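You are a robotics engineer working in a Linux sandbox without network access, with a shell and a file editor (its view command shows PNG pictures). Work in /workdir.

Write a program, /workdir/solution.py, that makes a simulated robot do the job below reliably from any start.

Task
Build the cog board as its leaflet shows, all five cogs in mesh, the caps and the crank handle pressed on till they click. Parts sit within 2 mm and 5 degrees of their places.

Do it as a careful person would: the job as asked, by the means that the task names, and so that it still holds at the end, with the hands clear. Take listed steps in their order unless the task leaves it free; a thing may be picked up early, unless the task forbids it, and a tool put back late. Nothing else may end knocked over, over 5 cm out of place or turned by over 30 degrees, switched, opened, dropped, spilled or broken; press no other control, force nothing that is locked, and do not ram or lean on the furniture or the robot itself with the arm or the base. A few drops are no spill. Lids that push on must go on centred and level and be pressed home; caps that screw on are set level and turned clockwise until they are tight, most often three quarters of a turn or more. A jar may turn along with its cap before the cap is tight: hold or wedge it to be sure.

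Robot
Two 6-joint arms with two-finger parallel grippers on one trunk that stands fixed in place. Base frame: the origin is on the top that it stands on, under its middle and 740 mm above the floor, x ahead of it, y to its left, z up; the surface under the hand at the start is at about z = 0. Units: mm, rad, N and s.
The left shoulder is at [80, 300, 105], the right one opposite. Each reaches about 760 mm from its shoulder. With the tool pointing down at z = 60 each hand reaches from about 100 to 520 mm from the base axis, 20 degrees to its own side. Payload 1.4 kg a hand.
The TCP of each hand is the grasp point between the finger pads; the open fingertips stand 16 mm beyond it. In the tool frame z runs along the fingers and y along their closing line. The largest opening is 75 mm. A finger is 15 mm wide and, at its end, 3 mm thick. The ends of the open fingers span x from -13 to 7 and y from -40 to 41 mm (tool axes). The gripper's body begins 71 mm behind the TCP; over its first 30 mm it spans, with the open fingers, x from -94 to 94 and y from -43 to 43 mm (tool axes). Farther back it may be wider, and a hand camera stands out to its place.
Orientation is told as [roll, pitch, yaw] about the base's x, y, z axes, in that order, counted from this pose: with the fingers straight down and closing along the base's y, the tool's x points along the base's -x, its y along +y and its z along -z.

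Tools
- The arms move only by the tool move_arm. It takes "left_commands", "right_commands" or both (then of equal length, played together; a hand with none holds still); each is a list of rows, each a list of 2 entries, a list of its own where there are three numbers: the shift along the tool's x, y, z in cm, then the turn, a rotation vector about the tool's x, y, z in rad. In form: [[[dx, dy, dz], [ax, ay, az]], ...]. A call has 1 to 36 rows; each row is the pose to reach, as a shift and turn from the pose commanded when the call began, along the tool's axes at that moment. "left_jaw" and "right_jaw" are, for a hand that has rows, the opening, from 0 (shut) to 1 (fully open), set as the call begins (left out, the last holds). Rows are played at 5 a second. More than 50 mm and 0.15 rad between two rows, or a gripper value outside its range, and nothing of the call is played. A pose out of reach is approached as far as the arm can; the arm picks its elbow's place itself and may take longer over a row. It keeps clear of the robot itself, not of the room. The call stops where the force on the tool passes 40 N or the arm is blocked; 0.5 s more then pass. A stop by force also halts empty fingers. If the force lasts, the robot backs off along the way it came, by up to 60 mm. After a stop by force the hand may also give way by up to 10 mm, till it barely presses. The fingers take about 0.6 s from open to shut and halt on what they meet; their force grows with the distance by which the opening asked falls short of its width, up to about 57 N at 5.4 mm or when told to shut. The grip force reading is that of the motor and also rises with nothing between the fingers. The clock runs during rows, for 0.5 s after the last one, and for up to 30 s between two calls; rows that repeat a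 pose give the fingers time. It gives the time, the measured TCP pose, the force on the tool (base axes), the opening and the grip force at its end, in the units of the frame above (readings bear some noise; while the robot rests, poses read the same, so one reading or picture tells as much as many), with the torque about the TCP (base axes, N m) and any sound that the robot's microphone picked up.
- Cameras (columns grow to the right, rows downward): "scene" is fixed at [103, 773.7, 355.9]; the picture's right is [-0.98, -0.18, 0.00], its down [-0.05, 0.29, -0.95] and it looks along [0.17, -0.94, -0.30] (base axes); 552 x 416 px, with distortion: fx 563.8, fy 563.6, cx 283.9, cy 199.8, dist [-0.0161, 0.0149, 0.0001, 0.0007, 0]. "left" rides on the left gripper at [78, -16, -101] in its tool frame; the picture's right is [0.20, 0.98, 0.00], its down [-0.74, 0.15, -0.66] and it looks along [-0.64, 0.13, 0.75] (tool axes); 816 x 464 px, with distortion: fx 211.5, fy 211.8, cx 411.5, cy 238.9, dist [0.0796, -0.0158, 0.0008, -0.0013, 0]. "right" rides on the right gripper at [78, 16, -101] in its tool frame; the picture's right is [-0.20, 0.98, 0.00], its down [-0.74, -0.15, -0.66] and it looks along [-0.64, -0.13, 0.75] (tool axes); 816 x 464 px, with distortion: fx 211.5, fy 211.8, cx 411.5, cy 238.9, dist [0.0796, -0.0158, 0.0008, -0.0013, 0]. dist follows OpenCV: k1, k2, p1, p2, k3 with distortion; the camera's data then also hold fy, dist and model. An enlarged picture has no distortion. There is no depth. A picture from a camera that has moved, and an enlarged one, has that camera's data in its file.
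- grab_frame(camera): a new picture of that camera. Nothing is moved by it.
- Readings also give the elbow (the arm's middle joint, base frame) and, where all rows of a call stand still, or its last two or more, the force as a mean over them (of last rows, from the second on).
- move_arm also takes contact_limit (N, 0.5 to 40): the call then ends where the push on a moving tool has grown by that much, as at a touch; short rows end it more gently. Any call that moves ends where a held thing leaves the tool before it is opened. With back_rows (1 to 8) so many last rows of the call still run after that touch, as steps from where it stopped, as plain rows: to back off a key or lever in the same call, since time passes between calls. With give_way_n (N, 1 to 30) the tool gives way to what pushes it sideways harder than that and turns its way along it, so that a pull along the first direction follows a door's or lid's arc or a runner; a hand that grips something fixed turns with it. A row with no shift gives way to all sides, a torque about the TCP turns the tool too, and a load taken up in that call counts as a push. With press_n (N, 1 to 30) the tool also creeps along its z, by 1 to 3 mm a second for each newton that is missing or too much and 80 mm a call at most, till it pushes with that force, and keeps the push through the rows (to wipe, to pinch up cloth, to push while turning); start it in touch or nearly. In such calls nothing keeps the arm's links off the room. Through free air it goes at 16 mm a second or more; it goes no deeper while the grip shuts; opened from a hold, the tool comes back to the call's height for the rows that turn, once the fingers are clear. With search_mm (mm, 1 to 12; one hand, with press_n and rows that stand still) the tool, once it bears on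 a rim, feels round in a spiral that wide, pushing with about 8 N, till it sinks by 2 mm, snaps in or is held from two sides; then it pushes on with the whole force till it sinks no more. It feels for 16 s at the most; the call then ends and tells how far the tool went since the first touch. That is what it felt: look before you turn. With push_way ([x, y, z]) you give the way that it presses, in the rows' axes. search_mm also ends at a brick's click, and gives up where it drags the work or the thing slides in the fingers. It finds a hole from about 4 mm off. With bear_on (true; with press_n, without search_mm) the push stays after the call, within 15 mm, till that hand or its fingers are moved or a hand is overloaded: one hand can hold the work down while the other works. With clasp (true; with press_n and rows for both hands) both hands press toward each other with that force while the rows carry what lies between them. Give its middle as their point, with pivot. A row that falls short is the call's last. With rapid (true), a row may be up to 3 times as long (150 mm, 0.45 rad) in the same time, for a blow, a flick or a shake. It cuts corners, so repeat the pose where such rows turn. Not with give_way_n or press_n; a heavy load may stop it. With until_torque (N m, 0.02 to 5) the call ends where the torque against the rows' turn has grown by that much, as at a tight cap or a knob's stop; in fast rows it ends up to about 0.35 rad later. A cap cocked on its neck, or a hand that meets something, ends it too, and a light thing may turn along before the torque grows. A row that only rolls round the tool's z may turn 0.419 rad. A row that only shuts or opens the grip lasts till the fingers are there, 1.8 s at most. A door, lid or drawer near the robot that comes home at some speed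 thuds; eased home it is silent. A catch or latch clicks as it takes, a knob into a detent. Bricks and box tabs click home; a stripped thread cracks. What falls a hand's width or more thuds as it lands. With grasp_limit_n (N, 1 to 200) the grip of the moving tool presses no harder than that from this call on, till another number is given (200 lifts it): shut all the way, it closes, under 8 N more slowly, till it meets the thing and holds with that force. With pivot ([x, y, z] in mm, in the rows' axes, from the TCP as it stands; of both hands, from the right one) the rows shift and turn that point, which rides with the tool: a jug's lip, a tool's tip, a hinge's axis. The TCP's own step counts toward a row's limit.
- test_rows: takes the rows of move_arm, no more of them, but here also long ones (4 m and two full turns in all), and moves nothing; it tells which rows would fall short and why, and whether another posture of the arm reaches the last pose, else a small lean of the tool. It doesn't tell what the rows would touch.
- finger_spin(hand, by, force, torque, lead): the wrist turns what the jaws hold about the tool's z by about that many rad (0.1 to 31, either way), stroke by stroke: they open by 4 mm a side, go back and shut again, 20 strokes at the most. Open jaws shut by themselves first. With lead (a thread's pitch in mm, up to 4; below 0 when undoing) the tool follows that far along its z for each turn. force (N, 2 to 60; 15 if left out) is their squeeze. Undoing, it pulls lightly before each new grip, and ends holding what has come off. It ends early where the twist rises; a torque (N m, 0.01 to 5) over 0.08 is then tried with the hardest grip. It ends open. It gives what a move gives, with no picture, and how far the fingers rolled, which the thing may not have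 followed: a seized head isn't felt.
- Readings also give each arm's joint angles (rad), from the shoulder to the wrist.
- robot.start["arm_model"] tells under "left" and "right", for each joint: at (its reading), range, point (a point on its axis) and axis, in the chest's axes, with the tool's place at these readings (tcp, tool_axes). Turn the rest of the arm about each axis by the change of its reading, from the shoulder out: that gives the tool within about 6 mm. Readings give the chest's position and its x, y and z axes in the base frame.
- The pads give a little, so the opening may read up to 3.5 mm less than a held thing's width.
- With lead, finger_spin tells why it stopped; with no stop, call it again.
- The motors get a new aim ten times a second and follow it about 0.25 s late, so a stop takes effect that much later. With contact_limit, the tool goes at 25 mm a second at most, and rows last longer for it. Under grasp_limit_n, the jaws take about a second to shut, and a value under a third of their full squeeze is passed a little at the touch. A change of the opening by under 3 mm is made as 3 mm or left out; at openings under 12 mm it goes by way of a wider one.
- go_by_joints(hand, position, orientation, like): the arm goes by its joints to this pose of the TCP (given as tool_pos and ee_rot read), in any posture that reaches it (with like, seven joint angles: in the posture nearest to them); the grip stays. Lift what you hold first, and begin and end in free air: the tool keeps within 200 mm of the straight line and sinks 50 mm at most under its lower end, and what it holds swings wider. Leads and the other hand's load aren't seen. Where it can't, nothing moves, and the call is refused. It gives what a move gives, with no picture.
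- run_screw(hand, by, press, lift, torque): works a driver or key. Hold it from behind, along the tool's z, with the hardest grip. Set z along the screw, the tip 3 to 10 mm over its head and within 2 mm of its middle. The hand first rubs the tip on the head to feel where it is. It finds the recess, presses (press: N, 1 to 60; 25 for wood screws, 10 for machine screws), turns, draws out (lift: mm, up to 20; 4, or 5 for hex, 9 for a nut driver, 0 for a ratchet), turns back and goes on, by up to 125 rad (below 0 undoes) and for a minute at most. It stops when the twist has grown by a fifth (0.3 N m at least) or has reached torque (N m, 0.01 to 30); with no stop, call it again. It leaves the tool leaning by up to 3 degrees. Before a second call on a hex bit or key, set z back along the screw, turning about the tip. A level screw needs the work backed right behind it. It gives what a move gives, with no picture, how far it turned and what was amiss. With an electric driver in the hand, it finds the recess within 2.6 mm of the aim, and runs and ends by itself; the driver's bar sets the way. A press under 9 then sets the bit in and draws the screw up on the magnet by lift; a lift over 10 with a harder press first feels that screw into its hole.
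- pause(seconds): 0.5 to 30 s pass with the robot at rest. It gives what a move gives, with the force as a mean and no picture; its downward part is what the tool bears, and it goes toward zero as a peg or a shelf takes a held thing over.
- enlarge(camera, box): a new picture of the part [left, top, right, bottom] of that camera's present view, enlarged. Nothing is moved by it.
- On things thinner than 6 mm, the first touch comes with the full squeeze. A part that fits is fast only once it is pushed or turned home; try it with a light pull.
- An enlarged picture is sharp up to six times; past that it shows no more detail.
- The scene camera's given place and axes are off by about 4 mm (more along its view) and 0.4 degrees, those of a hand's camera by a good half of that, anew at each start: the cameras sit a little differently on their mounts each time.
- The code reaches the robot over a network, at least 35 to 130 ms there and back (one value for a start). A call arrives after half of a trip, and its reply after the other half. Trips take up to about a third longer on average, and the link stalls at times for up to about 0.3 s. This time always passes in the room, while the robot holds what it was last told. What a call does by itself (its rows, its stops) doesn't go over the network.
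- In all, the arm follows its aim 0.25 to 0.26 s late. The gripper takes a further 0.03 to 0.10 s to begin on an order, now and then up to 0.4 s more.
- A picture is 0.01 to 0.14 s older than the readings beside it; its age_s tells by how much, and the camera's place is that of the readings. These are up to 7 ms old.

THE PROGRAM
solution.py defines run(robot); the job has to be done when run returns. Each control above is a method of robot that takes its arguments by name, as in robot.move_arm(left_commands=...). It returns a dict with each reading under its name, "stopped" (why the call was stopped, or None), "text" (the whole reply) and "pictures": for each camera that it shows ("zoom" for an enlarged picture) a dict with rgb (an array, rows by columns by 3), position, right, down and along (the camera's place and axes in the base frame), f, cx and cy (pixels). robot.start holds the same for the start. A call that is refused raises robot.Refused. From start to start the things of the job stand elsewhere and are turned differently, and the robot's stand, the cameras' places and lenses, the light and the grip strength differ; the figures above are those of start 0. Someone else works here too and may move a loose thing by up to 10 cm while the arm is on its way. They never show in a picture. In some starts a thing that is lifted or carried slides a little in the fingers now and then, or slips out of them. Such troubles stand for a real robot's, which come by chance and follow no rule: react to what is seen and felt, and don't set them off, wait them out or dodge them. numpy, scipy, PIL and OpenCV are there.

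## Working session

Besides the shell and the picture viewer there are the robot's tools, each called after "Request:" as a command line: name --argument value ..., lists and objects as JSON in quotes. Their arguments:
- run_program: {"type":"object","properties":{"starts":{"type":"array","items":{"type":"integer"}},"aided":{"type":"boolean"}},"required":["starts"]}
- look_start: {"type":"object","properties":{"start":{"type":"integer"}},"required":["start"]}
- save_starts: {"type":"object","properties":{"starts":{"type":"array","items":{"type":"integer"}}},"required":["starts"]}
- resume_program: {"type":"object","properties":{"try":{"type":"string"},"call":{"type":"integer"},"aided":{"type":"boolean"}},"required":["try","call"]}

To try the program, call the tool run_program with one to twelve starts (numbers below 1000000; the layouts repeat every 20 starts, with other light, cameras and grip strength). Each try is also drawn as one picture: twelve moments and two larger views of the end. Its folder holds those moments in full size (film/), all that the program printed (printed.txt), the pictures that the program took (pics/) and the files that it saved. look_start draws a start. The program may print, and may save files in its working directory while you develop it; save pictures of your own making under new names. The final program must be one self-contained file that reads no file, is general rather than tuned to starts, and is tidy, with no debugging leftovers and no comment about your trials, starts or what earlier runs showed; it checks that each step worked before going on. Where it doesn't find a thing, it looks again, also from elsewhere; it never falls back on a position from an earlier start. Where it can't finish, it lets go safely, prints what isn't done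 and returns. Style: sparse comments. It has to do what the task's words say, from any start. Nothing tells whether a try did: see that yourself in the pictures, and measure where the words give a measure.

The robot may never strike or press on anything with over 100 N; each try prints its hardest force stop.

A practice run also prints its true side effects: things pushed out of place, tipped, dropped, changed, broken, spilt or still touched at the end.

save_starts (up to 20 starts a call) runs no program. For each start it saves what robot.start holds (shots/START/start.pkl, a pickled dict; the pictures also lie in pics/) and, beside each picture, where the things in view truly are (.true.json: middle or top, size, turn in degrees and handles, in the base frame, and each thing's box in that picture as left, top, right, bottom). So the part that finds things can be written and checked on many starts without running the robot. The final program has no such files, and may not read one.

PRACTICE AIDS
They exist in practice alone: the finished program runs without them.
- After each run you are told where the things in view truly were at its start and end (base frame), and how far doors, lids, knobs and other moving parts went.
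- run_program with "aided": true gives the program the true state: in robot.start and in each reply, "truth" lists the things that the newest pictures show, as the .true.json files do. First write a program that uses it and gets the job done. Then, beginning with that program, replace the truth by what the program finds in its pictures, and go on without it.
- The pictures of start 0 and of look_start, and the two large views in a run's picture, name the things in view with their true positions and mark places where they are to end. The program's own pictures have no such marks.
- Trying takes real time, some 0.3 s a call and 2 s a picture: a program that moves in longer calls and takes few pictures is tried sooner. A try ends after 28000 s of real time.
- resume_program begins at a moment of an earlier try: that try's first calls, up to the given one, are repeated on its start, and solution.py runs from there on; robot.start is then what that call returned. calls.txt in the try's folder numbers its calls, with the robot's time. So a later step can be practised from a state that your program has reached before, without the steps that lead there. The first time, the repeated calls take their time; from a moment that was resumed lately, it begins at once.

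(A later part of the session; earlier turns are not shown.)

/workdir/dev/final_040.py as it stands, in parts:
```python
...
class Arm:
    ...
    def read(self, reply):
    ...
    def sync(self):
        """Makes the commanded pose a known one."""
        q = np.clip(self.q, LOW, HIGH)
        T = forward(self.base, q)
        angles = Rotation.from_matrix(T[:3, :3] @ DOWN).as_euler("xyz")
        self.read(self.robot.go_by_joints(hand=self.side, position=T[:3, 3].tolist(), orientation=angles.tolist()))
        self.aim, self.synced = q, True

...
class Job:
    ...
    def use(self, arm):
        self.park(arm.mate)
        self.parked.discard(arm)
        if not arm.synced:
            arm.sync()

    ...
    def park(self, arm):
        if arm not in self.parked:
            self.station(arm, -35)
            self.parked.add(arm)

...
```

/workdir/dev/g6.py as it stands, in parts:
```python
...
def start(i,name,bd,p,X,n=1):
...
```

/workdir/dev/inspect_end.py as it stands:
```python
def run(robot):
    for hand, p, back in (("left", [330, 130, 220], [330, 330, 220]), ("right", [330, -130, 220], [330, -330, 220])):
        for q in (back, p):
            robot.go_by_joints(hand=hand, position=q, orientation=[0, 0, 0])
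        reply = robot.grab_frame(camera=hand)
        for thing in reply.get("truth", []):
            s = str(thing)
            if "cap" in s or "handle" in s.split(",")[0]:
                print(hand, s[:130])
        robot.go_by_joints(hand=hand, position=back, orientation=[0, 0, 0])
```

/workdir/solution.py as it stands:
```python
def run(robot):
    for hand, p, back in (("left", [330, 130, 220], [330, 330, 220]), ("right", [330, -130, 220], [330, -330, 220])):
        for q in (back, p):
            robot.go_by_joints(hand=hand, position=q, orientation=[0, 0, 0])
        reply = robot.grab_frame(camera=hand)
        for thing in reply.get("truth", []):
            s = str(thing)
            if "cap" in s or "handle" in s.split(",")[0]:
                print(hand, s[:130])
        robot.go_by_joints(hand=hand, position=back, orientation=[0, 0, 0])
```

```bash
cd /workdir && python3 - <<'EOF'
s=open('dev/final_040.py').read()
s=s[:s.index('def run(robot):')]
s+='''def run(robot):
    job = Job(robot)
    for arm in job.arms:
        arm.sync()
    job.parked = set(job.arms)
    for arm in job.arms:
        for station in ((50, 0),):
            job.use(arm)
            job.station(arm, *station)
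            reply = robot.grab_frame(camera="left" if arm is job.arms[0] else "right")
            for thing in reply.get("truth", []):
                t = str(thing)
                if "peg cap" in t or "crank" in t:
                    print(t[:110])
            print()
        job.park(arm)
'''
open('dev/inspect_end.py','w').write(s)
EOF
cp dev/inspect_end.py solution.py; grep -n "^STATIONS\|^MORE_STATIONS" solution.py
```

```text
1245:STATIONS = (55, 0), (20, 0), (-15, 0)
1246:MORE_STATIONS = (35, -70), (-20, -70), (-60, 0), (-65, -70), (75, 0), (0, 70)
```

Request:
resume_program --try "039_start7310" --call 383 --aided true

```text
start 7310: the program crashed; ended at 465 s after 0 calls; force stops 0; side effects: none; picture: runs/043_start7310/film.png
truly, at the start (base frame, mm): cog board middle [290.0, 20.0, 29.0], turned -90.0 degrees; red cog middle [275.0, 300.0, 17.0], turned 142.0 degrees; yellow cog middle [138.0, -244.0, 13.0], turned 91.0 degrees; blue cog middle [405.0, 295.0, 17.0], turned 68.0 degrees; green cog middle [254.0, -288.0, 17.0], turned 85.0 degrees; orange cog middle [355.0, -265.0, 17.0], turned -6.0 degrees; white peg cap middle [250.0, 387.0, 13.0], turned -90.0 degrees; white peg cap middle [310.0, 387.0, 13.0], turned -90.0 degrees; white peg cap middle [370.0, 387.0, 13.0], turned -90.0 degrees; white peg cap middle [355.0, -355.0, 13.0], turned -90.0 degrees; white peg cap middle [438.0, -260.0, 13.0], turned -90.0 degrees; purple crank handle middle [438.0, -350.0, 27.0], turned -90.0 degrees; small cog tray middle [350.0, -305.0, 6.0], turned -90.0 degrees; big cog tray middle [340.0, 325.0, 6.0], turned -90.0 degrees; cog board leaflet middle [588.0, 153.0, 133.0], turned -91.0 degrees
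truly, at the end (base frame, mm): cog board middle [290.0, 20.0, 29.0], turned -90.0 degrees; red cog middle [281.0, 111.0, 34.0], turned -91.0 degrees; yellow cog middle [309.0, 57.0, 34.0], turned 151.0 degrees; blue cog middle [281.0, 9.0, 34.0], turned 21.0 degrees; green cog middle [314.0, -43.0, 34.0], turned -151.0 degrees; white peg cap middle [310.0, 57.0, 57.0], turned -151.0 degrees; white peg cap middle [281.0, 111.0, 57.0], turned -148.0 degrees; purple crank handle middle [280.0, 84.0, 56.0], turned -11.0 degrees; big cog tray middle [340.0, 325.0, 6.0], turned -90.0 degrees; small cog tray middle [350.0, -305.0, 6.0], turned -90.0 degrees; cog board leaflet middle [588.0, 153.0, 133.0], turned -91.0 degrees
Traceback (most recent call last):
  File "solution.py", line 1835, in run
    job = Job(robot)
  File "solution.py", line 1277, in __init__
    self.arms = [Arm(robot, "left"), Arm(robot, "right")]
                 ~~~^^^^^^^^^^^^^^^
  File "solution.py", line 644, in __init__
    picture = robot.start["pictures"][side]
              ~~~~~~~~~~~~~~~~~~~~~~~^^^^^^
KeyError: 'left'
```

```bash
cd /workdir && sed -n 627,735p dev/final_040.py; sed -n 973,990p dev/final_040.py; ls shots | head -30
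```

```text
class Setback(Exception):
    """A step did not work and has to be taken up again."""


class Arm:
    """Drives one arm joint by joint, making up for friction."""

    def __init__(self, robot, side):
        self.robot, self.side = robot, side
        self.sign = 1 if side == "left" else -1
        self.base = np.array([60.0, 300.0 * self.sign, 105.0])
        self.error = ERROR_MEAN.copy()
        self.lag = np.array([FRICTION, FRICTION])
        self.slack = np.zeros(6)
        self.q = self.aim = self.mate = None
        self.snapped = self.synced = False
        self.read(robot.start)
        picture = robot.start["pictures"][side]
        self.mount = self.told_mount = inv(self.reading) @ camera_pose(picture)
        self.mount_doubt = np.diag([2.0] * 3 + [0.004] * 3) ** 2
        self.gain = white_balance(picture)
        self.looked_from = self.reading
        self.load = self.grasp = None
        self.doubts = 0

    def read(self, reply):
        a = np.array(reply[self.side + "_joint angles"])
        R = Rotation.from_euler("xyz", reply[self.side + "_ee_rot"]).as_matrix() @ DOWN
        self.width, self.text = reply[self.side + "_width"], reply["text"]
        self.weight = -reply[self.side + "_ft_force"][2]
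        self.snapped |= "snap" in self.text or "click" in self.text
        if reply.get("stopped"):
            self.synced = self.mate.synced = False
        self.arrive(pose(reply[self.side + "_tool_pos"], R),
                    np.r_[-self.sign * a[0], a[1], a[3], a[4], self.sign * (a[5] - PI / 2), self.sign * a[6]])

    def arrive(self, reading, rough):
        q = inverse(self.base, reading)
        q = rough if q is None else q
        if self.q is not None:
            self.slack = np.clip(self.slack + q - self.q, -BACKLASH, BACKLASH)
        self.q, self.reading = q, reading

    def model(self, q, error=None):
        """Where the tool truly is at these joint angles."""
        e = self.error if error is None else error
        T, J = forward(self.base, q), jacobian(self.base, q)
        weight = (J[2] + np.cross(J[3:].T, T[:3, :3] @ [-40, 0, -120])[:, 2]) / 300
        T = forward(self.base, q + e[:6] + np.r_[0, e[6:10], 0] * weight) @ nudge(np.eye(4), e[10:16])
        stand = pose(self.base + e[16:19], rot([e[19], e[20], 0])) @ pose(-self.base)
        return nudge(stand @ T, e[DRIFT])

    @property
    def joints(self):
        return self.q - self.slack

    @property
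    def tool(self):
        return self.model(self.joints)

    @property
    def held(self):
        return self.tool @ self.grasp

    @property
    def camera(self):
        return self.tool @ self.mount

    def solve(self, T):
        q = self.joints
        for _ in range(3):
            q = inverse(self.base, forward(self.base, q) @ inv(self.model(q)) @ T)
            if q is None:
                return None
        return q if (q > LOW).all() and (q < HIGH).all() else None

    def sync(self):
        """Makes the commanded pose a known one."""
        q = np.clip(self.q, LOW, HIGH)
        T = forward(self.base, q)
        angles = Rotation.from_matrix(T[:3, :3] @ DOWN).as_euler("xyz")
        self.read(self.robot.go_by_joints(hand=self.side, position=T[:3, 3].tolist(), orientation=angles.tolist()))
        self.aim, self.synced = q, True

    def rows(self, poses):
        start = inv(forward(self.base, self.aim))
        return [[((start @ T)[:3, 3] / 10).tolist(), between(np.eye(4), start @ T)[3:].tolist()] for T in poses]

    def play(self, aims, jaw=None):
        steps = [self.aim]
        for aim in aims:
            d = between(forward(self.base, steps[-1]), forward(self.base, aim))
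            n = int(max(norm(d[:3]) / 45, norm(d[3:]) / 0.14)) + 1
            steps += list(np.linspace(steps[-1], aim, n + 1)[1:])
        for k in range(1, len(steps), 36):
            part = steps[k:k + 36]
            order = {self.side + "_commands": self.rows([forward(self.base, q) for q in part])}
            if jaw is not None:
                order[self.side + "_jaw"] = min(jaw / 75, 1.0)
            reply = self.robot.move_arm(**order)
            self.aim = part[-1]
            self.read(reply)
            if reply["stopped"] or "out of reach" in self.text:
                self.aim, self.synced = self.q, False
                raise Setback("the %s arm was stopped: %s" % (self.side, reply["stopped"] or "out of reach"))

    def back_off(self):
        up = self.reading[2, :3] * np.clip(120 - self.reading[2, 3], 0, 70) / 10
        rows = [[(up * k / 4).tolist(), [0, 0, 0]] for k in range(1, 5)]
class Scene:
    """Keeps track of the board and the parts through the hand cameras."""

    def __init__(self, robot, arms):
        self.robot, self.arms = robot, arms
        self.tracker = Tracker(arms)
        self.pegs, self.peg_doubt = None, None
        self.things, self.overviews, self.lost = [], [], set()
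        self.seats = [Seat(kind, k, BOARD_TOP, STUD_TOP) for k, kind in enumerate(COGS)]
        self.seats += [Seat(CAP, k, SHOULDER, STUD_TOP) for k in range(5)]
        self.seats.append(Seat(HANDLE, 0, BOARD_TOP + 12, BOARD_TOP + PIN_TOP))

    @property
    def board(self):
        return self.tracker.board

    def filled(self):
        return [seat for seat in self.seats if seat.pose is not None]
0
1
10
1000
1001
1002
1003
1004
1005
1006
1007
1008
1009
1010
1011
1012
1013
1014
1015
1016
1017
1018
1019
11
12
13
14
15
16
17
```

```bash
cd /workdir && python3 - <<'EOF'
s=open('dev/inspect_end.py').read()
s=s.replace('''    job = Job(robot)
    for arm in job.arms:
        arm.sync()
''','''    pics = robot.start.setdefault("pictures", {})
    for side in ("left", "right"):
        pics[side] = robot.grab_frame(camera=side)["pictures"][side]
    job = Job(robot)
    for arm in job.arms:
        arm.sync()
''')
open('dev/inspect_end.py','w').write(s)
EOF
cp dev/inspect_end.py solution.py; tail -22 solution.py
```

```text
        return [seat.name for seat in seats if not seat.done]


def run(robot):
    pics = robot.start.setdefault("pictures", {})
    for side in ("left", "right"):
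        pics[side] = robot.grab_frame(camera=side)["pictures"][side]
    job = Job(robot)
    for arm in job.arms:
        arm.sync()
    job.parked = set(job.arms)
    for arm in job.arms:
        for station in ((50, 0),):
            job.use(arm)
            job.station(arm, *station)
            reply = robot.grab_frame(camera="left" if arm is job.arms[0] else "right")
            for thing in reply.get("truth", []):
                t = str(thing)
                if "peg cap" in t or "crank" in t:
                    print(t[:110])
            print()
        job.park(arm)
```

Request:
resume_program --try "039_start7310" --call 383 --aided true

```text
start 7310: the program ran to its end; ended at 484 s after 10 calls; force stops 0; side effects: none; picture: runs/044_start7310/film.png
truly, at the start (base frame, mm): cog board middle [290.0, 20.0, 29.0], turned -90.0 degrees; red cog middle [275.0, 300.0, 17.0], turned 142.0 degrees; yellow cog middle [138.0, -244.0, 13.0], turned 91.0 degrees; blue cog middle [405.0, 295.0, 17.0], turned 68.0 degrees; green cog middle [254.0, -288.0, 17.0], turned 85.0 degrees; orange cog middle [355.0, -265.0, 17.0], turned -6.0 degrees; white peg cap middle [250.0, 387.0, 13.0], turned -90.0 degrees; white peg cap middle [310.0, 387.0, 13.0], turned -90.0 degrees; white peg cap middle [370.0, 387.0, 13.0], turned -90.0 degrees; white peg cap middle [355.0, -355.0, 13.0], turned -90.0 degrees; white peg cap middle [438.0, -260.0, 13.0], turned -90.0 degrees; purple crank handle middle [438.0, -350.0, 27.0], turned -90.0 degrees; small cog tray middle [350.0, -305.0, 6.0], turned -90.0 degrees; big cog tray middle [340.0, 325.0, 6.0], turned -90.0 degrees; cog board leaflet middle [588.0, 153.0, 133.0], turned -91.0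 degrees
truly, at the end (base frame, mm): cog board middle [290.0, 20.0, 29.0], turned -90.0 degrees; red cog middle [281.0, 111.0, 34.0], turned -91.0 degrees; yellow cog middle [309.0, 57.0, 34.0], turned 151.0 degrees; blue cog middle [281.0, 9.0, 34.0], turned 21.0 degrees; green cog middle [314.0, -43.0, 34.0], turned -151.0 degrees; orange cog middle [286.0, -92.0, 34.0], turned 40.0 degrees; white peg cap middle [282.0, 9.0, 57.0], turned -171.0 degrees; white peg cap middle [310.0, 57.0, 57.0], turned -151.0 degrees; white peg cap middle [281.0, 111.0, 57.0], turned -148.0 degrees; white peg cap middle [286.0, -92.0, 57.0], turned -31.0 degrees; white peg cap middle [314.0, -43.0, 57.0], turned -40.0 degrees; purple crank handle middle [280.0, 84.0, 56.0], turned -11.0 degrees; big cog tray middle [340.0, 325.0, 6.0], turned -90.0 degrees; small cog tray middle [350.0, -305.0, 6.0], turned -90.0 degrees; cog board leaflet middle [588.0, 153.0, 133.0], turned -91.0 degrees
{'name': 'white peg cap', 'centre': [282.0, 9.0, 57.0], 'size': [20.0, 20.0, 17.0], 'yaw': -171.0, 'tilt': 0, 
{'name': 'white peg cap', 'centre': [310.0, 57.0, 57.0], 'size': [20.0, 20.0, 17.0], 'yaw': -151.0, 'tilt': 0,
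{'name': 'white peg cap', 'centre': [281.0, 111.0, 57.0], 'size': [20.0, 20.0, 17.0], 'yaw': -148.0, 'tilt': 0
{'name': 'white peg cap', 'centre': [286.0, -92.0, 57.0], 'size': [20.0, 20.0, 17.0], 'yaw': -31.0, 'tilt': 0,
{'name': 'white peg cap', 'centre': [314.0, -43.0, 57.0], 'size': [20.0, 20.0, 17.0], 'yaw': -40.0, 'tilt': 0,
{'name': 'purple crank handle', 'centre': [280.0, 84.0, 56.0], 'size': [18.0, 18.0, 46.0], 'yaw': -11.0, 'tilt

{'name': 'white peg cap', 'centre': [282.0, 9.0, 57.0], 'size': [20.0, 20.0, 17.0], 'yaw': -171.0, 'tilt': 0, 
{'name': 'white peg cap', 'centre': [310.0, 57.0, 57.0], 'size': [20.0, 20.0, 17.0], 'yaw': -151.0, 'tilt': 0,
{'name': 'white peg cap', 'centre': [281.0, 111.0, 57.0], 'size': [20.0, 20.0, 17.0], 'yaw': -148.0, 'tilt': 0
{'name': 'white peg cap', 'centre': [286.0, -92.0, 57.0], 'size': [20.0, 20.0, 17.0], 'yaw': -31.0, 'tilt': 0,
{'name': 'white peg cap', 'centre': [314.0, -43.0, 57.0], 'size': [20.0, 20.0, 17.0], 'yaw': -40.0, 'tilt': 0,
{'name': 'purple crank handle', 'centre': [280.0, 84.0, 56.0], 'size': [18.0, 18.0, 46.0], 'yaw': -11.0, 'tilt
```

Request:
resume_program --try "038_start7163" --call 355 --aided true

```text
start 7163: the program ran to its end; ended at 501 s after 10 calls; force stops 0; side effects: none; picture: runs/045_start7163/film.png
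truly, at the start (base frame, mm): cog board middle [290.0, 120.0, 29.0], turned -90.0 degrees; red cog middle [275.0, 400.0, 17.0], turned 142.0 degrees; yellow cog middle [254.0, -150.0, 17.0], turned -151.0 degrees; blue cog middle [405.0, 395.0, 17.0], turned 68.0 degrees; green cog middle [274.0, -258.0, 17.0], turned -155.0 degrees; orange cog middle [344.0, -155.0, 17.0], turned -3.0 degrees; white peg cap middle [250.0, 487.0, 13.0], turned -90.0 degrees; white peg cap middle [310.0, 487.0, 13.0], turned -90.0 degrees; white peg cap middle [370.0, 487.0, 13.0], turned -90.0 degrees; white peg cap middle [348.0, -245.0, 13.0], turned -87.0 degrees; white peg cap middle [427.0, -146.0, 13.0], turned -87.0 degrees; purple crank handle middle [431.0, -236.0, 27.0], turned -87.0 degrees; small cog tray middle [341.0, -195.0, 6.0], turned -87.0 degrees; big cog tray middle [340.0, 425.0, 6.0], turned -90.0 degrees; cog board leaflet middle [598.0, 232.0, 133.0], turned -90.0 degrees
truly, at the end (base frame, mm): cog board middle [290.0, 120.0, 29.0], turned -90.0 degrees; red cog middle [281.0, 211.0, 34.0], turned -92.0 degrees; yellow cog middle [309.0, 157.0, 34.0], turned -164.0 degrees; blue cog middle [282.0, 109.0, 34.0], turned 21.0 degrees; green cog middle [314.0, 57.0, 34.0], turned -79.0 degrees; orange cog middle [286.0, 8.0, 34.0], turned 10.0 degrees; white peg cap middle [310.0, 157.0, 57.0], turned -160.0 degrees; white peg cap middle [281.0, 211.0, 57.0], turned -141.0 degrees; white peg cap middle [282.0, 109.0, 57.0], turned -160.0 degrees; white peg cap middle [286.0, 8.0, 57.0], turned -49.0 degrees; white peg cap middle [314.0, 57.0, 57.0], turned -35.0 degrees; purple crank handle middle [280.0, 185.0, 56.0], turned -1.0 degrees; big cog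 tray middle [340.0, 425.0, 6.0], turned -90.0 degrees; small cog tray middle [341.0, -195.0, 6.0], turned -87.0 degrees; cog board leaflet middle [598.0, 232.0, 133.0], turned -90.0 degrees
{'name': 'white peg cap', 'centre': [310.0, 157.0, 57.0], 'size': [20.0, 20.0, 17.0], 'yaw': -160.0, 'tilt': 0
{'name': 'white peg cap', 'centre': [281.0, 211.0, 57.0], 'size': [20.0, 20.0, 17.0], 'yaw': -141.0, 'tilt': 0
{'name': 'white peg cap', 'centre': [282.0, 109.0, 57.0], 'size': [20.0, 20.0, 17.0], 'yaw': -160.0, 'tilt': 0
{'name': 'white peg cap', 'centre': [286.0, 8.0, 57.0], 'size': [20.0, 20.0, 17.0], 'yaw': -49.0, 'tilt': 0, '
{'name': 'white peg cap', 'centre': [314.0, 57.0, 57.0], 'size': [20.0, 20.0, 17.0], 'yaw': -35.0, 'tilt': 0, 
{'name': 'purple crank handle', 'centre': [280.0, 185.0, 56.0], 'size': [18.0, 18.0, 46.0], 'yaw': -1.0, 'tilt

{'name': 'white peg cap', 'centre': [310.0, 157.0, 57.0], 'size': [20.0, 20.0, 17.0], 'yaw': -160.0, 'tilt': 0
{'name': 'white peg cap', 'centre': [281.0, 211.0, 57.0], 'size': [20.0, 20.0, 17.0], 'yaw': -141.0, 'tilt': 0
{'name': 'white peg cap', 'centre': [282.0, 109.0, 57.0], 'size': [20.0, 20.0, 17.0], 'yaw': -160.0, 'tilt': 0
{'name': 'white peg cap', 'centre': [286.0, 8.0, 57.0], 'size': [20.0, 20.0, 17.0], 'yaw': -49.0, 'tilt': 0, '
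{'name': 'white peg cap', 'centre': [314.0, 57.0, 57.0], 'size': [20.0, 20.0, 17.0], 'yaw': -35.0, 'tilt': 0, 
{'name': 'purple crank handle', 'centre': [280.0, 185.0, 56.0], 'size': [18.0, 18.0, 46.0], 'yaw': -1.0, 'tilt
```

Request:
resume_program --try "039_start7331" --call 407 --aided true

```text
start 7331: the program ran to its end; ended at 487 s after 10 calls; force stops 0; side effects: none; picture: runs/046_start7331/film.png
truly, at the start (base frame, mm): cog board middle [290.0, -30.0, 29.0], turned -90.0 degrees; red cog middle [275.0, 250.0, 17.0], turned 142.0 degrees; yellow cog middle [162.0, -350.0, 13.0], turned 109.0 degrees; blue cog middle [405.0, 245.0, 17.0], turned 68.0 degrees; green cog middle [280.0, -296.0, 17.0], turned -127.0 degrees; orange cog middle [376.0, -293.0, 17.0], turned -12.0 degrees; white peg cap middle [250.0, 337.0, 13.0], turned -90.0 degrees; white peg cap middle [310.0, 337.0, 13.0], turned -90.0 degrees; white peg cap middle [370.0, 337.0, 13.0], turned -90.0 degrees; white peg cap middle [367.0, -382.0, 13.0], turned -96.0 degrees; white peg cap middle [459.0, -296.0, 13.0], turned -96.0 degrees; purple crank handle middle [450.0, -386.0, 27.0], turned -96.0 degrees; big cog tray middle [340.0, 275.0, 6.0], turned -90.0 degrees; small cog tray middle [367.0, -332.0, 6.0], turned -96.0 degrees; cog board leaflet middle [597.0, 79.0, 133.0], turned -91.0 degrees
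truly, at the end (base frame, mm): cog board middle [290.0, -30.0, 29.0], turned -90.0 degrees; red cog middle [281.0, 61.0, 34.0], turned -91.0 degrees; yellow cog middle [310.0, 8.0, 34.0], turned 107.0 degrees; blue cog middle [282.0, -41.0, 34.0], turned 20.0 degrees; green cog middle [314.0, -93.0, 34.0], turned -5.0 degrees; white peg cap middle [282.0, -41.0, 57.0], turned -180.0 degrees; white peg cap middle [281.0, 61.0, 57.0], turned -149.0 degrees; white peg cap middle [310.0, 7.0, 57.0], turned -139.0 degrees; purple crank handle middle [280.0, 34.0, 56.0], turned -16.0 degrees; small cog tray middle [367.0, -332.0, 6.0], turned -96.0 degrees; big cog tray middle [340.0, 275.0, 6.0], turned -90.0 degrees
{'name': 'white peg cap', 'centre': [282.0, -41.0, 57.0], 'size': [20.0, 20.0, 17.0], 'yaw': -180.0, 'tilt': 0
{'name': 'white peg cap', 'centre': [281.0, 61.0, 57.0], 'size': [20.0, 20.0, 17.0], 'yaw': -149.0, 'tilt': 0,
{'name': 'white peg cap', 'centre': [310.0, 7.0, 57.0], 'size': [20.0, 20.0, 17.0], 'yaw': -139.0, 'tilt': 0, 
{'name': 'white peg cap', 'centre': [286.0, -142.0, 57.0], 'size': [20.0, 20.0, 17.0], 'yaw': -46.0, 'tilt': 0
{'name': 'white peg cap', 'centre': [314.0, -93.0, 57.0], 'size': [20.0, 20.0, 17.0], 'yaw': -56.0, 'tilt': 0,
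{'name': 'purple crank handle', 'centre': [280.0, 34.0, 56.0], 'size': [18.0, 18.0, 46.0], 'yaw': -16.0, 'tilt

{'name': 'white peg cap', 'centre': [282.0, -41.0, 57.0], 'size': [20.0, 20.0, 17.0], 'yaw': -180.0, 'tilt': 0
{'name': 'white peg cap', 'centre': [281.0, 61.0, 57.0], 'size': [20.0, 20.0, 17.0], 'yaw': -149.0, 'tilt': 0,
{'name': 'white peg cap', 'centre': [310.0, 7.0, 57.0], 'size': [20.0, 20.0, 17.0], 'yaw': -139.0, 'tilt': 0, 
{'name': 'white peg cap', 'centre': [286.0, -142.0, 57.0], 'size': [20.0, 20.0, 17.0], 'yaw': -46.0, 'tilt': 0
{'name': 'white peg cap', 'centre': [314.0, -93.0, 57.0], 'size': [20.0, 20.0, 17.0], 'yaw': -56.0, 'tilt': 0,
{'name': 'purple crank handle', 'centre': [280.0, 34.0, 56.0], 'size': [18.0, 18.0, 46.0], 'yaw': -16.0, 'tilt
```

Request:
resume_program --try "040_start7394" --call 377 --aided true

```text
start 7394: the program ran to its end; ended at 461 s after 10 calls; force stops 0; side effects: none; picture: runs/047_start7394/film.png
truly, at the start (base frame, mm): cog board middle [290.0, -30.0, 29.0], turned -90.0 degrees; red cog middle [275.0, 250.0, 17.0], turned 142.0 degrees; yellow cog middle [278.0, -294.0, 17.0], turned -150.0 degrees; blue cog middle [405.0, 245.0, 17.0], turned 68.0 degrees; green cog middle [167.0, -309.0, 13.0], turned 99.0 degrees; orange cog middle [369.0, -297.0, 17.0], turned -2.0 degrees; white peg cap middle [250.0, 337.0, 13.0], turned -90.0 degrees; white peg cap middle [310.0, 337.0, 13.0], turned -90.0 degrees; white peg cap middle [370.0, 337.0, 13.0], turned -90.0 degrees; white peg cap middle [375.0, -387.0, 13.0], turned -86.0 degrees; white peg cap middle [451.0, -287.0, 13.0], turned -86.0 degrees; purple crank handle middle [458.0, -376.0, 27.0], turned -86.0 degrees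; big cog tray middle [340.0, 275.0, 6.0], turned -90.0 degrees; small cog tray middle [367.0, -338.0, 6.0], turned -86.0 degrees; cog board leaflet middle [596.0, 71.0, 133.0], turned -89.0 degrees
truly, at the end (base frame, mm): cog board middle [290.0, -30.0, 29.0], turned -90.0 degrees; red cog middle [281.0, 61.0, 34.0], turned -91.0 degrees; yellow cog middle [310.0, 7.0, 34.0], turned -28.0 degrees; blue cog middle [281.0, -41.0, 34.0], turned 21.0 degrees; green cog middle [314.0, -93.0, 34.0], turned 102.0 degrees; orange cog middle [286.0, -141.0, 34.0], turned 39.0 degrees; white peg cap middle [310.0, 7.0, 57.0], turned -162.0 degrees; white peg cap middle [281.0, 61.0, 57.0], turned -150.0 degrees; white peg cap middle [282.0, -41.0, 57.0], turned -152.0 degrees; white peg cap middle [314.0, -93.0, 57.0], turned -47.0 degrees; purple crank handle middle [280.0, 34.0, 56.0], turned -7.0 degrees; small cog tray middle [367.0, -338.0, 6.0], turned -86.0 degrees; big cog tray middle [340.0, 275.0, 6.0], turned -90.0 degrees
{'name': 'white peg cap', 'centre': [310.0, 7.0, 57.0], 'size': [20.0, 20.0, 17.0], 'yaw': -162.0, 'tilt': 0, 
{'name': 'white peg cap', 'centre': [281.0, 61.0, 57.0], 'size': [20.0, 20.0, 17.0], 'yaw': -150.0, 'tilt': 0,
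{'name': 'white peg cap', 'centre': [282.0, -41.0, 57.0], 'size': [20.0, 20.0, 17.0], 'yaw': -152.0, 'tilt': 0
{'name': 'white peg cap', 'centre': [286.0, -142.0, 57.0], 'size': [20.0, 20.0, 17.0], 'yaw': -35.0, 'tilt': 0
{'name': 'white peg cap', 'centre': [314.0, -93.0, 57.0], 'size': [20.0, 20.0, 17.0], 'yaw': -47.0, 'tilt': 0,
{'name': 'purple crank handle', 'centre': [280.0, 34.0, 56.0], 'size': [18.0, 18.0, 46.0], 'yaw': -7.0, 'tilt'

{'name': 'white peg cap', 'centre': [310.0, 7.0, 57.0], 'size': [20.0, 20.0, 17.0], 'yaw': -162.0, 'tilt': 0, 
{'name': 'white peg cap', 'centre': [281.0, 61.0, 57.0], 'size': [20.0, 20.0, 17.0], 'yaw': -150.0, 'tilt': 0,
{'name': 'white peg cap', 'centre': [282.0, -41.0, 57.0], 'size': [20.0, 20.0, 17.0], 'yaw': -152.0, 'tilt': 0
{'name': 'white peg cap', 'centre': [286.0, -142.0, 57.0], 'size': [20.0, 20.0, 17.0], 'yaw': -35.0, 'tilt': 0
{'name': 'white peg cap', 'centre': [314.0, -93.0, 57.0], 'size': [20.0, 20.0, 17.0], 'yaw': -47.0, 'tilt': 0,
{'name': 'purple crank handle', 'centre': [280.0, 34.0, 56.0], 'size': [18.0, 18.0, 46.0], 'yaw': -7.0, 'tilt'
```

```bash
cd /workdir && cp dev/final_040.py solution.py && md5sum solution.py && tail -4 solution.py && ls runs | sed 's/.*start//' | sort -n | uniq | tail -5
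```

```text
36f8a103a840606fe17d87fd0662523a  solution.py

def run(robot):
    missing = Job(robot).build()
    print("Not done: " + ", ".join(missing) if missing else "The cog board is built.")
7415
7436
7457
7478
7499
```

Request:
run_program --starts '[8017,8122,8245,8369,8411,8534]'

```text
start 8017: the program ran to its end; ended at 430 s after 377 calls; force stops 0; side effects: none; picture: runs/048_start8017/film.png
truly, at the start (base frame, mm): cog board middle [290.0, 20.0, 29.0], turned -90.0 degrees; red cog middle [275.0, 300.0, 17.0], turned 142.0 degrees; yellow cog middle [151.0, -248.0, 13.0], turned -69.0 degrees; blue cog middle [405.0, 295.0, 17.0], turned 68.0 degrees; green cog middle [265.0, -318.0, 17.0], turned -16.0 degrees; orange cog middle [378.0, -250.0, 17.0], turned -14.0 degrees; white peg cap middle [250.0, 387.0, 13.0], turned -90.0 degrees; white peg cap middle [310.0, 387.0, 13.0], turned -90.0 degrees; white peg cap middle [370.0, 387.0, 13.0], turned -90.0 degrees; white peg cap middle [366.0, -339.0, 13.0], turned -98.0 degrees; white peg cap middle [461.0, -256.0, 13.0], turned -98.0 degrees; purple crank handle middle [449.0, -346.0, 27.0], turned -98.0 degrees; small cog tray middle [368.0, -289.0, 6.0], turned -98.0 degrees; big cog tray middle [340.0, 325.0, 6.0], turned -90.0 degrees; cog board leaflet middle [608.0, 125.0, 133.0], turned -91.0 degrees
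truly, at the end (base frame, mm): cog board middle [290.0, 20.0, 29.0], turned -90.0 degrees; red cog middle [281.0, 111.0, 34.0], turned -90.0 degrees; yellow cog middle [310.0, 57.0, 34.0], turned -118.0 degrees; blue cog middle [282.0, 9.0, 34.0], turned 19.0 degrees; green cog middle [314.0, -43.0, 34.0], turned 107.0 degrees; orange cog middle [286.0, -92.0, 34.0], turned 5.0 degrees; white peg cap middle [281.0, 111.0, 57.0], turned -161.0 degrees; white peg cap middle [310.0, 57.0, 57.0], turned -150.0 degrees; white peg cap middle [282.0, 9.0, 57.0], turned -163.0 degrees; white peg cap middle [286.0, -92.0, 57.0], turned -39.0 degrees; white peg cap middle [314.0, -43.0, 57.0], turned -46.0 degrees; purple crank handle middle [280.0, 84.0, 56.0], turned -23.0 degrees; big cog tray middle [340.0, 325.0, 6.0], turned -90.0 degrees; small cog tray middle [368.0, -289.0, 6.0], turned -98.0 degrees
The cog board is built.

start 8122: the program ran to its end; ended at 470 s after 374 calls; force stops 0; side effects: none; picture: runs/048_start8122/film.png
truly, at the start (base frame, mm): cog board middle [290.0, -130.0, 29.0], turned -90.0 degrees; red cog middle [275.0, 150.0, 17.0], turned 142.0 degrees; yellow cog middle [259.0, -473.0, 17.0], turned 162.0 degrees; blue cog middle [405.0, 145.0, 17.0], turned 68.0 degrees; green cog middle [149.0, -405.0, 13.0], turned 4.0 degrees; orange cog middle [353.0, -406.0, 17.0], turned -1.0 degrees; white peg cap middle [250.0, 237.0, 13.0], turned -90.0 degrees; white peg cap middle [310.0, 237.0, 13.0], turned -90.0 degrees; white peg cap middle [370.0, 237.0, 13.0], turned -90.0 degrees; white peg cap middle [360.0, -496.0, 13.0], turned -85.0 degrees; white peg cap middle [435.0, -395.0, 13.0], turned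 -85.0 degrees; purple crank handle middle [443.0, -484.0, 27.0], turned -85.0 degrees; big cog tray middle [340.0, 175.0, 6.0], turned -90.0 degrees; small cog tray middle [351.0, -447.0, 6.0], turned -85.0 degrees; cog board leaflet middle [595.0, 16.0, 133.0], turned -93.0 degrees
truly, at the end (base frame, mm): cog board middle [290.0, -130.0, 29.0], turned -90.0 degrees; red cog middle [281.0, -39.0, 34.0], turned -91.0 degrees; yellow cog middle [310.0, -93.0, 34.0], turned -74.0 degrees; blue cog middle [281.0, -141.0, 34.0], turned 47.0 degrees; green cog middle [314.0, -193.0, 34.0], turned 173.0 degrees; orange cog middle [285.0, -242.0, 34.0], turned 40.0 degrees; white peg cap middle [281.0, -39.0, 57.0], turned -129.0 degrees; white peg cap middle [310.0, -93.0, 57.0], turned -150.0 degrees; white peg cap middle [282.0, -141.0, 57.0], turned -172.0 degrees; white peg cap middle [286.0, -242.0, 57.0], turned -44.0 degrees; white peg cap middle [314.0, -193.0, 57.0], turned -64.0 degrees; purple crank handle middle [280.0, -66.0, 56.0], turned -1.0 degrees; small cog tray middle [351.0, -447.0, 6.0], turned -85.0 degrees; big cog tray middle [340.0, 175.0, 6.0], turned -90.0 degrees
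the blue cog is not between the fingers
The cog board is built.

start 8245: the program ran to its end; ended at 471 s after 396 calls; force stops 0; side effects: none; picture: runs/048_start8245/film.png
truly, at the start (base frame, mm): cog board middle [290.0, -130.0, 29.0], turned -90.0 degrees; red cog middle [275.0, 150.0, 17.0], turned 142.0 degrees; yellow cog middle [118.0, -423.0, 13.0], turned 165.0 degrees; blue cog middle [405.0, 145.0, 17.0], turned 68.0 degrees; green cog middle [184.0, -518.0, 13.0], turned -26.0 degrees; orange cog middle [360.0, -409.0, 17.0], turned -9.0 degrees; white peg cap middle [250.0, 237.0, 13.0], turned -90.0 degrees; white peg cap middle [310.0, 237.0, 13.0], turned -90.0 degrees; white peg cap middle [370.0, 237.0, 13.0], turned -90.0 degrees; white peg cap middle [356.0, -499.0, 13.0], turned -93.0 degrees; white peg cap middle [443.0, -408.0, 13.0], turned -93.0 degrees; purple crank handle middle [439.0, -498.0, 27.0], turned -93.0 degrees; big cog tray middle [340.0, 175.0, 6.0], turned -90.0 degrees; small cog tray middle [353.0, -449.0, 6.0], turned -93.0 degrees; cog board leaflet middle [588.0, -14.0, 133.0], turned -90.0 degrees
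truly, at the end (base frame, mm): cog board middle [290.0, -130.0, 29.0], turned -90.0 degrees; red cog middle [280.0, -39.0, 34.0], turned -92.0 degrees; yellow cog middle [310.0, -93.0, 34.0], turned -73.0 degrees; blue cog middle [282.0, -141.0, 34.0], turned 47.0 degrees; green cog middle [314.0, -193.0, 34.0], turned -6.0 degrees; orange cog middle [285.0, -242.0, 34.0], turned 40.0 degrees; white peg cap middle [310.0, -93.0, 57.0], turned -112.0 degrees; white peg cap middle [281.0, -39.0, 57.0], turned -129.0 degrees; white peg cap middle [282.0, -141.0, 57.0], turned -168.0 degrees; white peg cap middle [286.0, -242.0, 57.0], turned -53.0 degrees; white peg cap middle [314.0, -193.0, 57.0], turned -72.0 degrees; purple crank handle middle [279.0, -66.0, 56.0], turned 58.0 degrees; small cog tray middle [353.0, -449.0, 6.0], turned -93.0 degrees; big cog tray middle [340.0, 175.0, 6.0], turned -90.0 degrees
the red cog is not between the fingers
the cap over the yellow cog missed its pin
The cog board is built.

start 8369: the program ran to its end; ended at 450 s after 353 calls; force stops 0; side effects: none; picture: runs/048_start8369/film.png
truly, at the start (base frame, mm): cog board middle [290.0, -30.0, 29.0], turned -90.0 degrees; red cog middle [275.0, 250.0, 17.0], turned 142.0 degrees; yellow cog middle [155.0, -332.0, 13.0], turned 143.0 degrees; blue cog middle [405.0, 245.0, 17.0], turned 68.0 degrees; green cog middle [270.0, -376.0, 17.0], turned -81.0 degrees; orange cog middle [357.0, -298.0, 17.0], turned -7.0 degrees; white peg cap middle [250.0, 337.0, 13.0], turned -90.0 degrees; white peg cap middle [310.0, 337.0, 13.0], turned -90.0 degrees; white peg cap middle [370.0, 337.0, 13.0], turned -90.0 degrees; white peg cap middle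 [355.0, -388.0, 13.0], turned -91.0 degrees; white peg cap middle [440.0, -295.0, 13.0], turned -91.0 degrees; purple crank handle middle [438.0, -385.0, 27.0], turned -91.0 degrees; big cog tray middle [340.0, 275.0, 6.0], turned -90.0 degrees; small cog tray middle [351.0, -338.0, 6.0], turned -91.0 degrees; cog board leaflet middle [605.0, 135.0, 133.0], turned -90.0 degrees
truly, at the end (base frame, mm): cog board middle [290.0, -30.0, 29.0], turned -90.0 degrees; red cog middle [281.0, 61.0, 34.0], turned -90.0 degrees; yellow cog middle [310.0, 7.0, 34.0], turned -29.0 degrees; blue cog middle [282.0, -41.0, 34.0], turned 21.0 degrees; green cog middle [314.0, -93.0, 34.0], turned 29.0 degrees; orange cog middle [286.0, -142.0, 34.0], turned 40.0 degrees; white peg cap middle [282.0, -41.0, 57.0], turned -159.0 degrees; white peg cap middle [281.0, 61.0, 57.0], turned -150.0 degrees; white peg cap middle [310.0, 7.0, 57.0], turned -139.0 degrees; white peg cap middle [286.0, -142.0, 57.0], turned -42.0 degrees; white peg cap middle [314.0, -93.0, 57.0], turned -50.0 degrees; purple crank handle middle [280.0, 34.0, 56.0], turned -12.0 degrees; small cog tray middle [351.0, -338.0, 6.0], turned -91.0 degrees; big cog tray middle [340.0, 275.0, 6.0], turned -90.0 degrees
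The cog board is built.

start 8411: the program ran to its end; ended at 452 s after 418 calls; force stops 0; side effects: none; picture: runs/048_start8411/film.png
truly, at the start (base frame, mm): cog board middle [290.0, -30.0, 29.0], turned -90.0 degrees; red cog middle [275.0, 250.0, 17.0], turned 142.0 degrees; yellow cog middle [162.0, -350.0, 13.0], turned 109.0 degrees; blue cog middle [405.0, 245.0, 17.0], turned 68.0 degrees; green cog middle [280.0, -296.0, 17.0], turned -127.0 degrees; orange cog middle [376.0, -293.0, 17.0], turned -12.0 degrees; white peg cap middle [250.0, 337.0, 13.0], turned -90.0 degrees; white peg cap middle [310.0, 337.0, 13.0], turned -90.0 degrees; white peg cap middle [370.0, 337.0, 13.0], turned -90.0 degrees; white peg cap middle [367.0, -382.0, 13.0], turned -96.0 degrees; white peg cap middle [459.0, -296.0, 13.0], turned -96.0 degrees; purple crank handle middle [450.0, -386.0, 27.0], turned -96.0 degrees; big cog tray middle [340.0, 275.0, 6.0], turned -90.0 degrees; small cog tray middle [367.0, -332.0, 6.0], turned -96.0 degrees; cog board leaflet middle [597.0, 79.0, 133.0], turned -91.0 degrees
truly, at the end (base frame, mm): cog board middle [290.0, -30.0, 29.0], turned -90.0 degrees; red cog middle [281.0, 61.0, 34.0], turned -91.0 degrees; yellow cog middle [309.0, 7.0, 34.0], turned 106.0 degrees; blue cog middle [282.0, -42.0, 34.0], turned 21.0 degrees; green cog middle [315.0, -93.0, 34.0], turned -7.0 degrees; orange cog middle [286.0, -141.0, 34.0], turned 10.0 degrees; white peg cap middle [281.0, 61.0, 57.0], turned -150.0 degrees; white peg cap middle [310.0, 7.0, 57.0], turned -159.0 degrees; white peg cap middle [282.0, -41.0, 57.0], turned -154.0 degrees; white peg cap middle [314.0, -93.0, 57.0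], turned -56.0 degrees; purple crank handle middle [280.0, 34.0, 56.0], turned -16.0 degrees; small cog tray middle [367.0, -332.0, 6.0], turned -96.0 degrees; big cog tray middle [340.0, 275.0, 6.0], turned -90.0 degrees
truly, parts that move: posting box door turns from 0 (shut) to 110 (open) degrees: 0 at the start, 0 to 0 on the way, 0 at the end
The cog board is built.

start 8534: the program ran to its end; ended at 441 s after 350 calls; force stops 0; side effects: none; picture: runs/048_start8534/film.png
truly, at the start (base frame, mm): cog board middle [290.0, -30.0, 29.0], turned -90.0 degrees; red cog middle [275.0, 250.0, 17.0], turned 142.0 degrees; yellow cog middle [278.0, -294.0, 17.0], turned -150.0 degrees; blue cog middle [405.0, 245.0, 17.0], turned 68.0 degrees; green cog middle [167.0, -309.0, 13.0], turned 99.0 degrees; orange cog middle [369.0, -297.0, 17.0], turned -2.0 degrees; white peg cap middle [250.0, 337.0, 13.0], turned -90.0 degrees; white peg cap middle [310.0, 337.0, 13.0], turned -90.0 degrees; white peg cap middle [370.0, 337.0, 13.0], turned -90.0 degrees; white peg cap middle [375.0, -387.0, 13.0], turned -86.0 degrees; white peg cap middle [451.0, -287.0, 13.0], turned -86.0 degrees; purple crank handle middle [458.0, -376.0, 27.0], turned -86.0 degrees; big cog tray middle [340.0, 275.0, 6.0], turned -90.0 degrees; small cog tray middle [367.0, -338.0, 6.0], turned -86.0 degrees; cog board leaflet middle [596.0, 71.0, 133.0], turned -89.0 degrees
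truly, at the end (base frame, mm): cog board middle [290.0, -30.0, 29.0], turned -90.0 degrees; red cog middle [281.0, 61.0, 34.0], turned -90.0 degrees; yellow cog middle [310.0, 7.0, 34.0], turned -74.0 degrees; blue cog middle [282.0, -41.0, 34.0], turned 21.0 degrees; green cog middle [314.0, -93.0, 34.0], turned 102.0 degrees; orange cog middle [286.0, -142.0, 34.0], turned 40.0 degrees; white peg cap middle [282.0, -41.0, 57.0], turned -162.0 degrees; white peg cap middle [281.0, 61.0, 57.0], turned -147.0 degrees; white peg cap middle [310.0, 7.0, 57.0], turned -140.0 degrees; white peg cap middle [286.0, -142.0, 57.0], turned -39.0 degrees; white peg cap middle [314.0, -93.0, 57.0], turned -47.0 degrees; purple crank handle middle [281.0, 34.0, 56.0], turned 0.0 degrees; small cog tray middle [367.0, -338.0, 6.0], turned -86.0 degrees; big cog tray middle [340.0, 275.0, 6.0], turned -90.0 degrees
truly, parts that move: posting box door turns from 0 (shut) to 110 (open) degrees: 0 at the start, 0 to 0 on the way, 0 at the end
The cog board is built.
```

```bash
cd /workdir && md5sum solution.py dev/final_040.py && ls runs | tail -8 && for r in 048_start8245 048_start8411; do echo == $r; cat runs/$r/printed.txt; tail -2 runs/$r/calls.txt; ls runs/$r/pics/*.png | grep -v zoom | sed 's/.*\///' | tail -26 | tr '\n' ' '; echo; done
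```

```text
36f8a103a840606fe17d87fd0662523a  solution.py
36f8a103a840606fe17d87fd0662523a  dev/final_040.py
046_start7331
047_start7394
048_start8017
048_start8122
048_start8245
048_start8369
048_start8411
048_start8534
== 048_start8245
the red cog is not between the fingers
the cap over the yellow cog missed its pin
The cog board is built.
395 466.2 s move_arm
396 471.3 s move_arm
213_right.png 216_right.png 228_right.png 233_left.png 240_left.png 244_left.png 262_left.png 270_left.png 274_left.png 295_left.png 298_left.png 301_left.png 319_left.png 328_left.png 331_left.png 334_left.png 337_left.png 356_right.png 366_right.png 369_right.png 382_right.png 390_right.png 393_right.png 407_right.png 418_right.png 421_right.png 
== 048_start8411
The cog board is built.
417 446.6 s move_arm
418 452.3 s move_arm
218_right.png 229_right.png 232_right.png 247_right.png 251_right.png 259_right.png 262_right.png 275_right.png 280_left.png 289_left.png 292_left.png 308_left.png 316_left.png 319_left.png 337_left.png 345_left.png 349_left.png 372_right.png 379_right.png 383_right.png 403_right.png 410_right.png 413_right.png 426_right.png 435_right.png 438_right.png 
```

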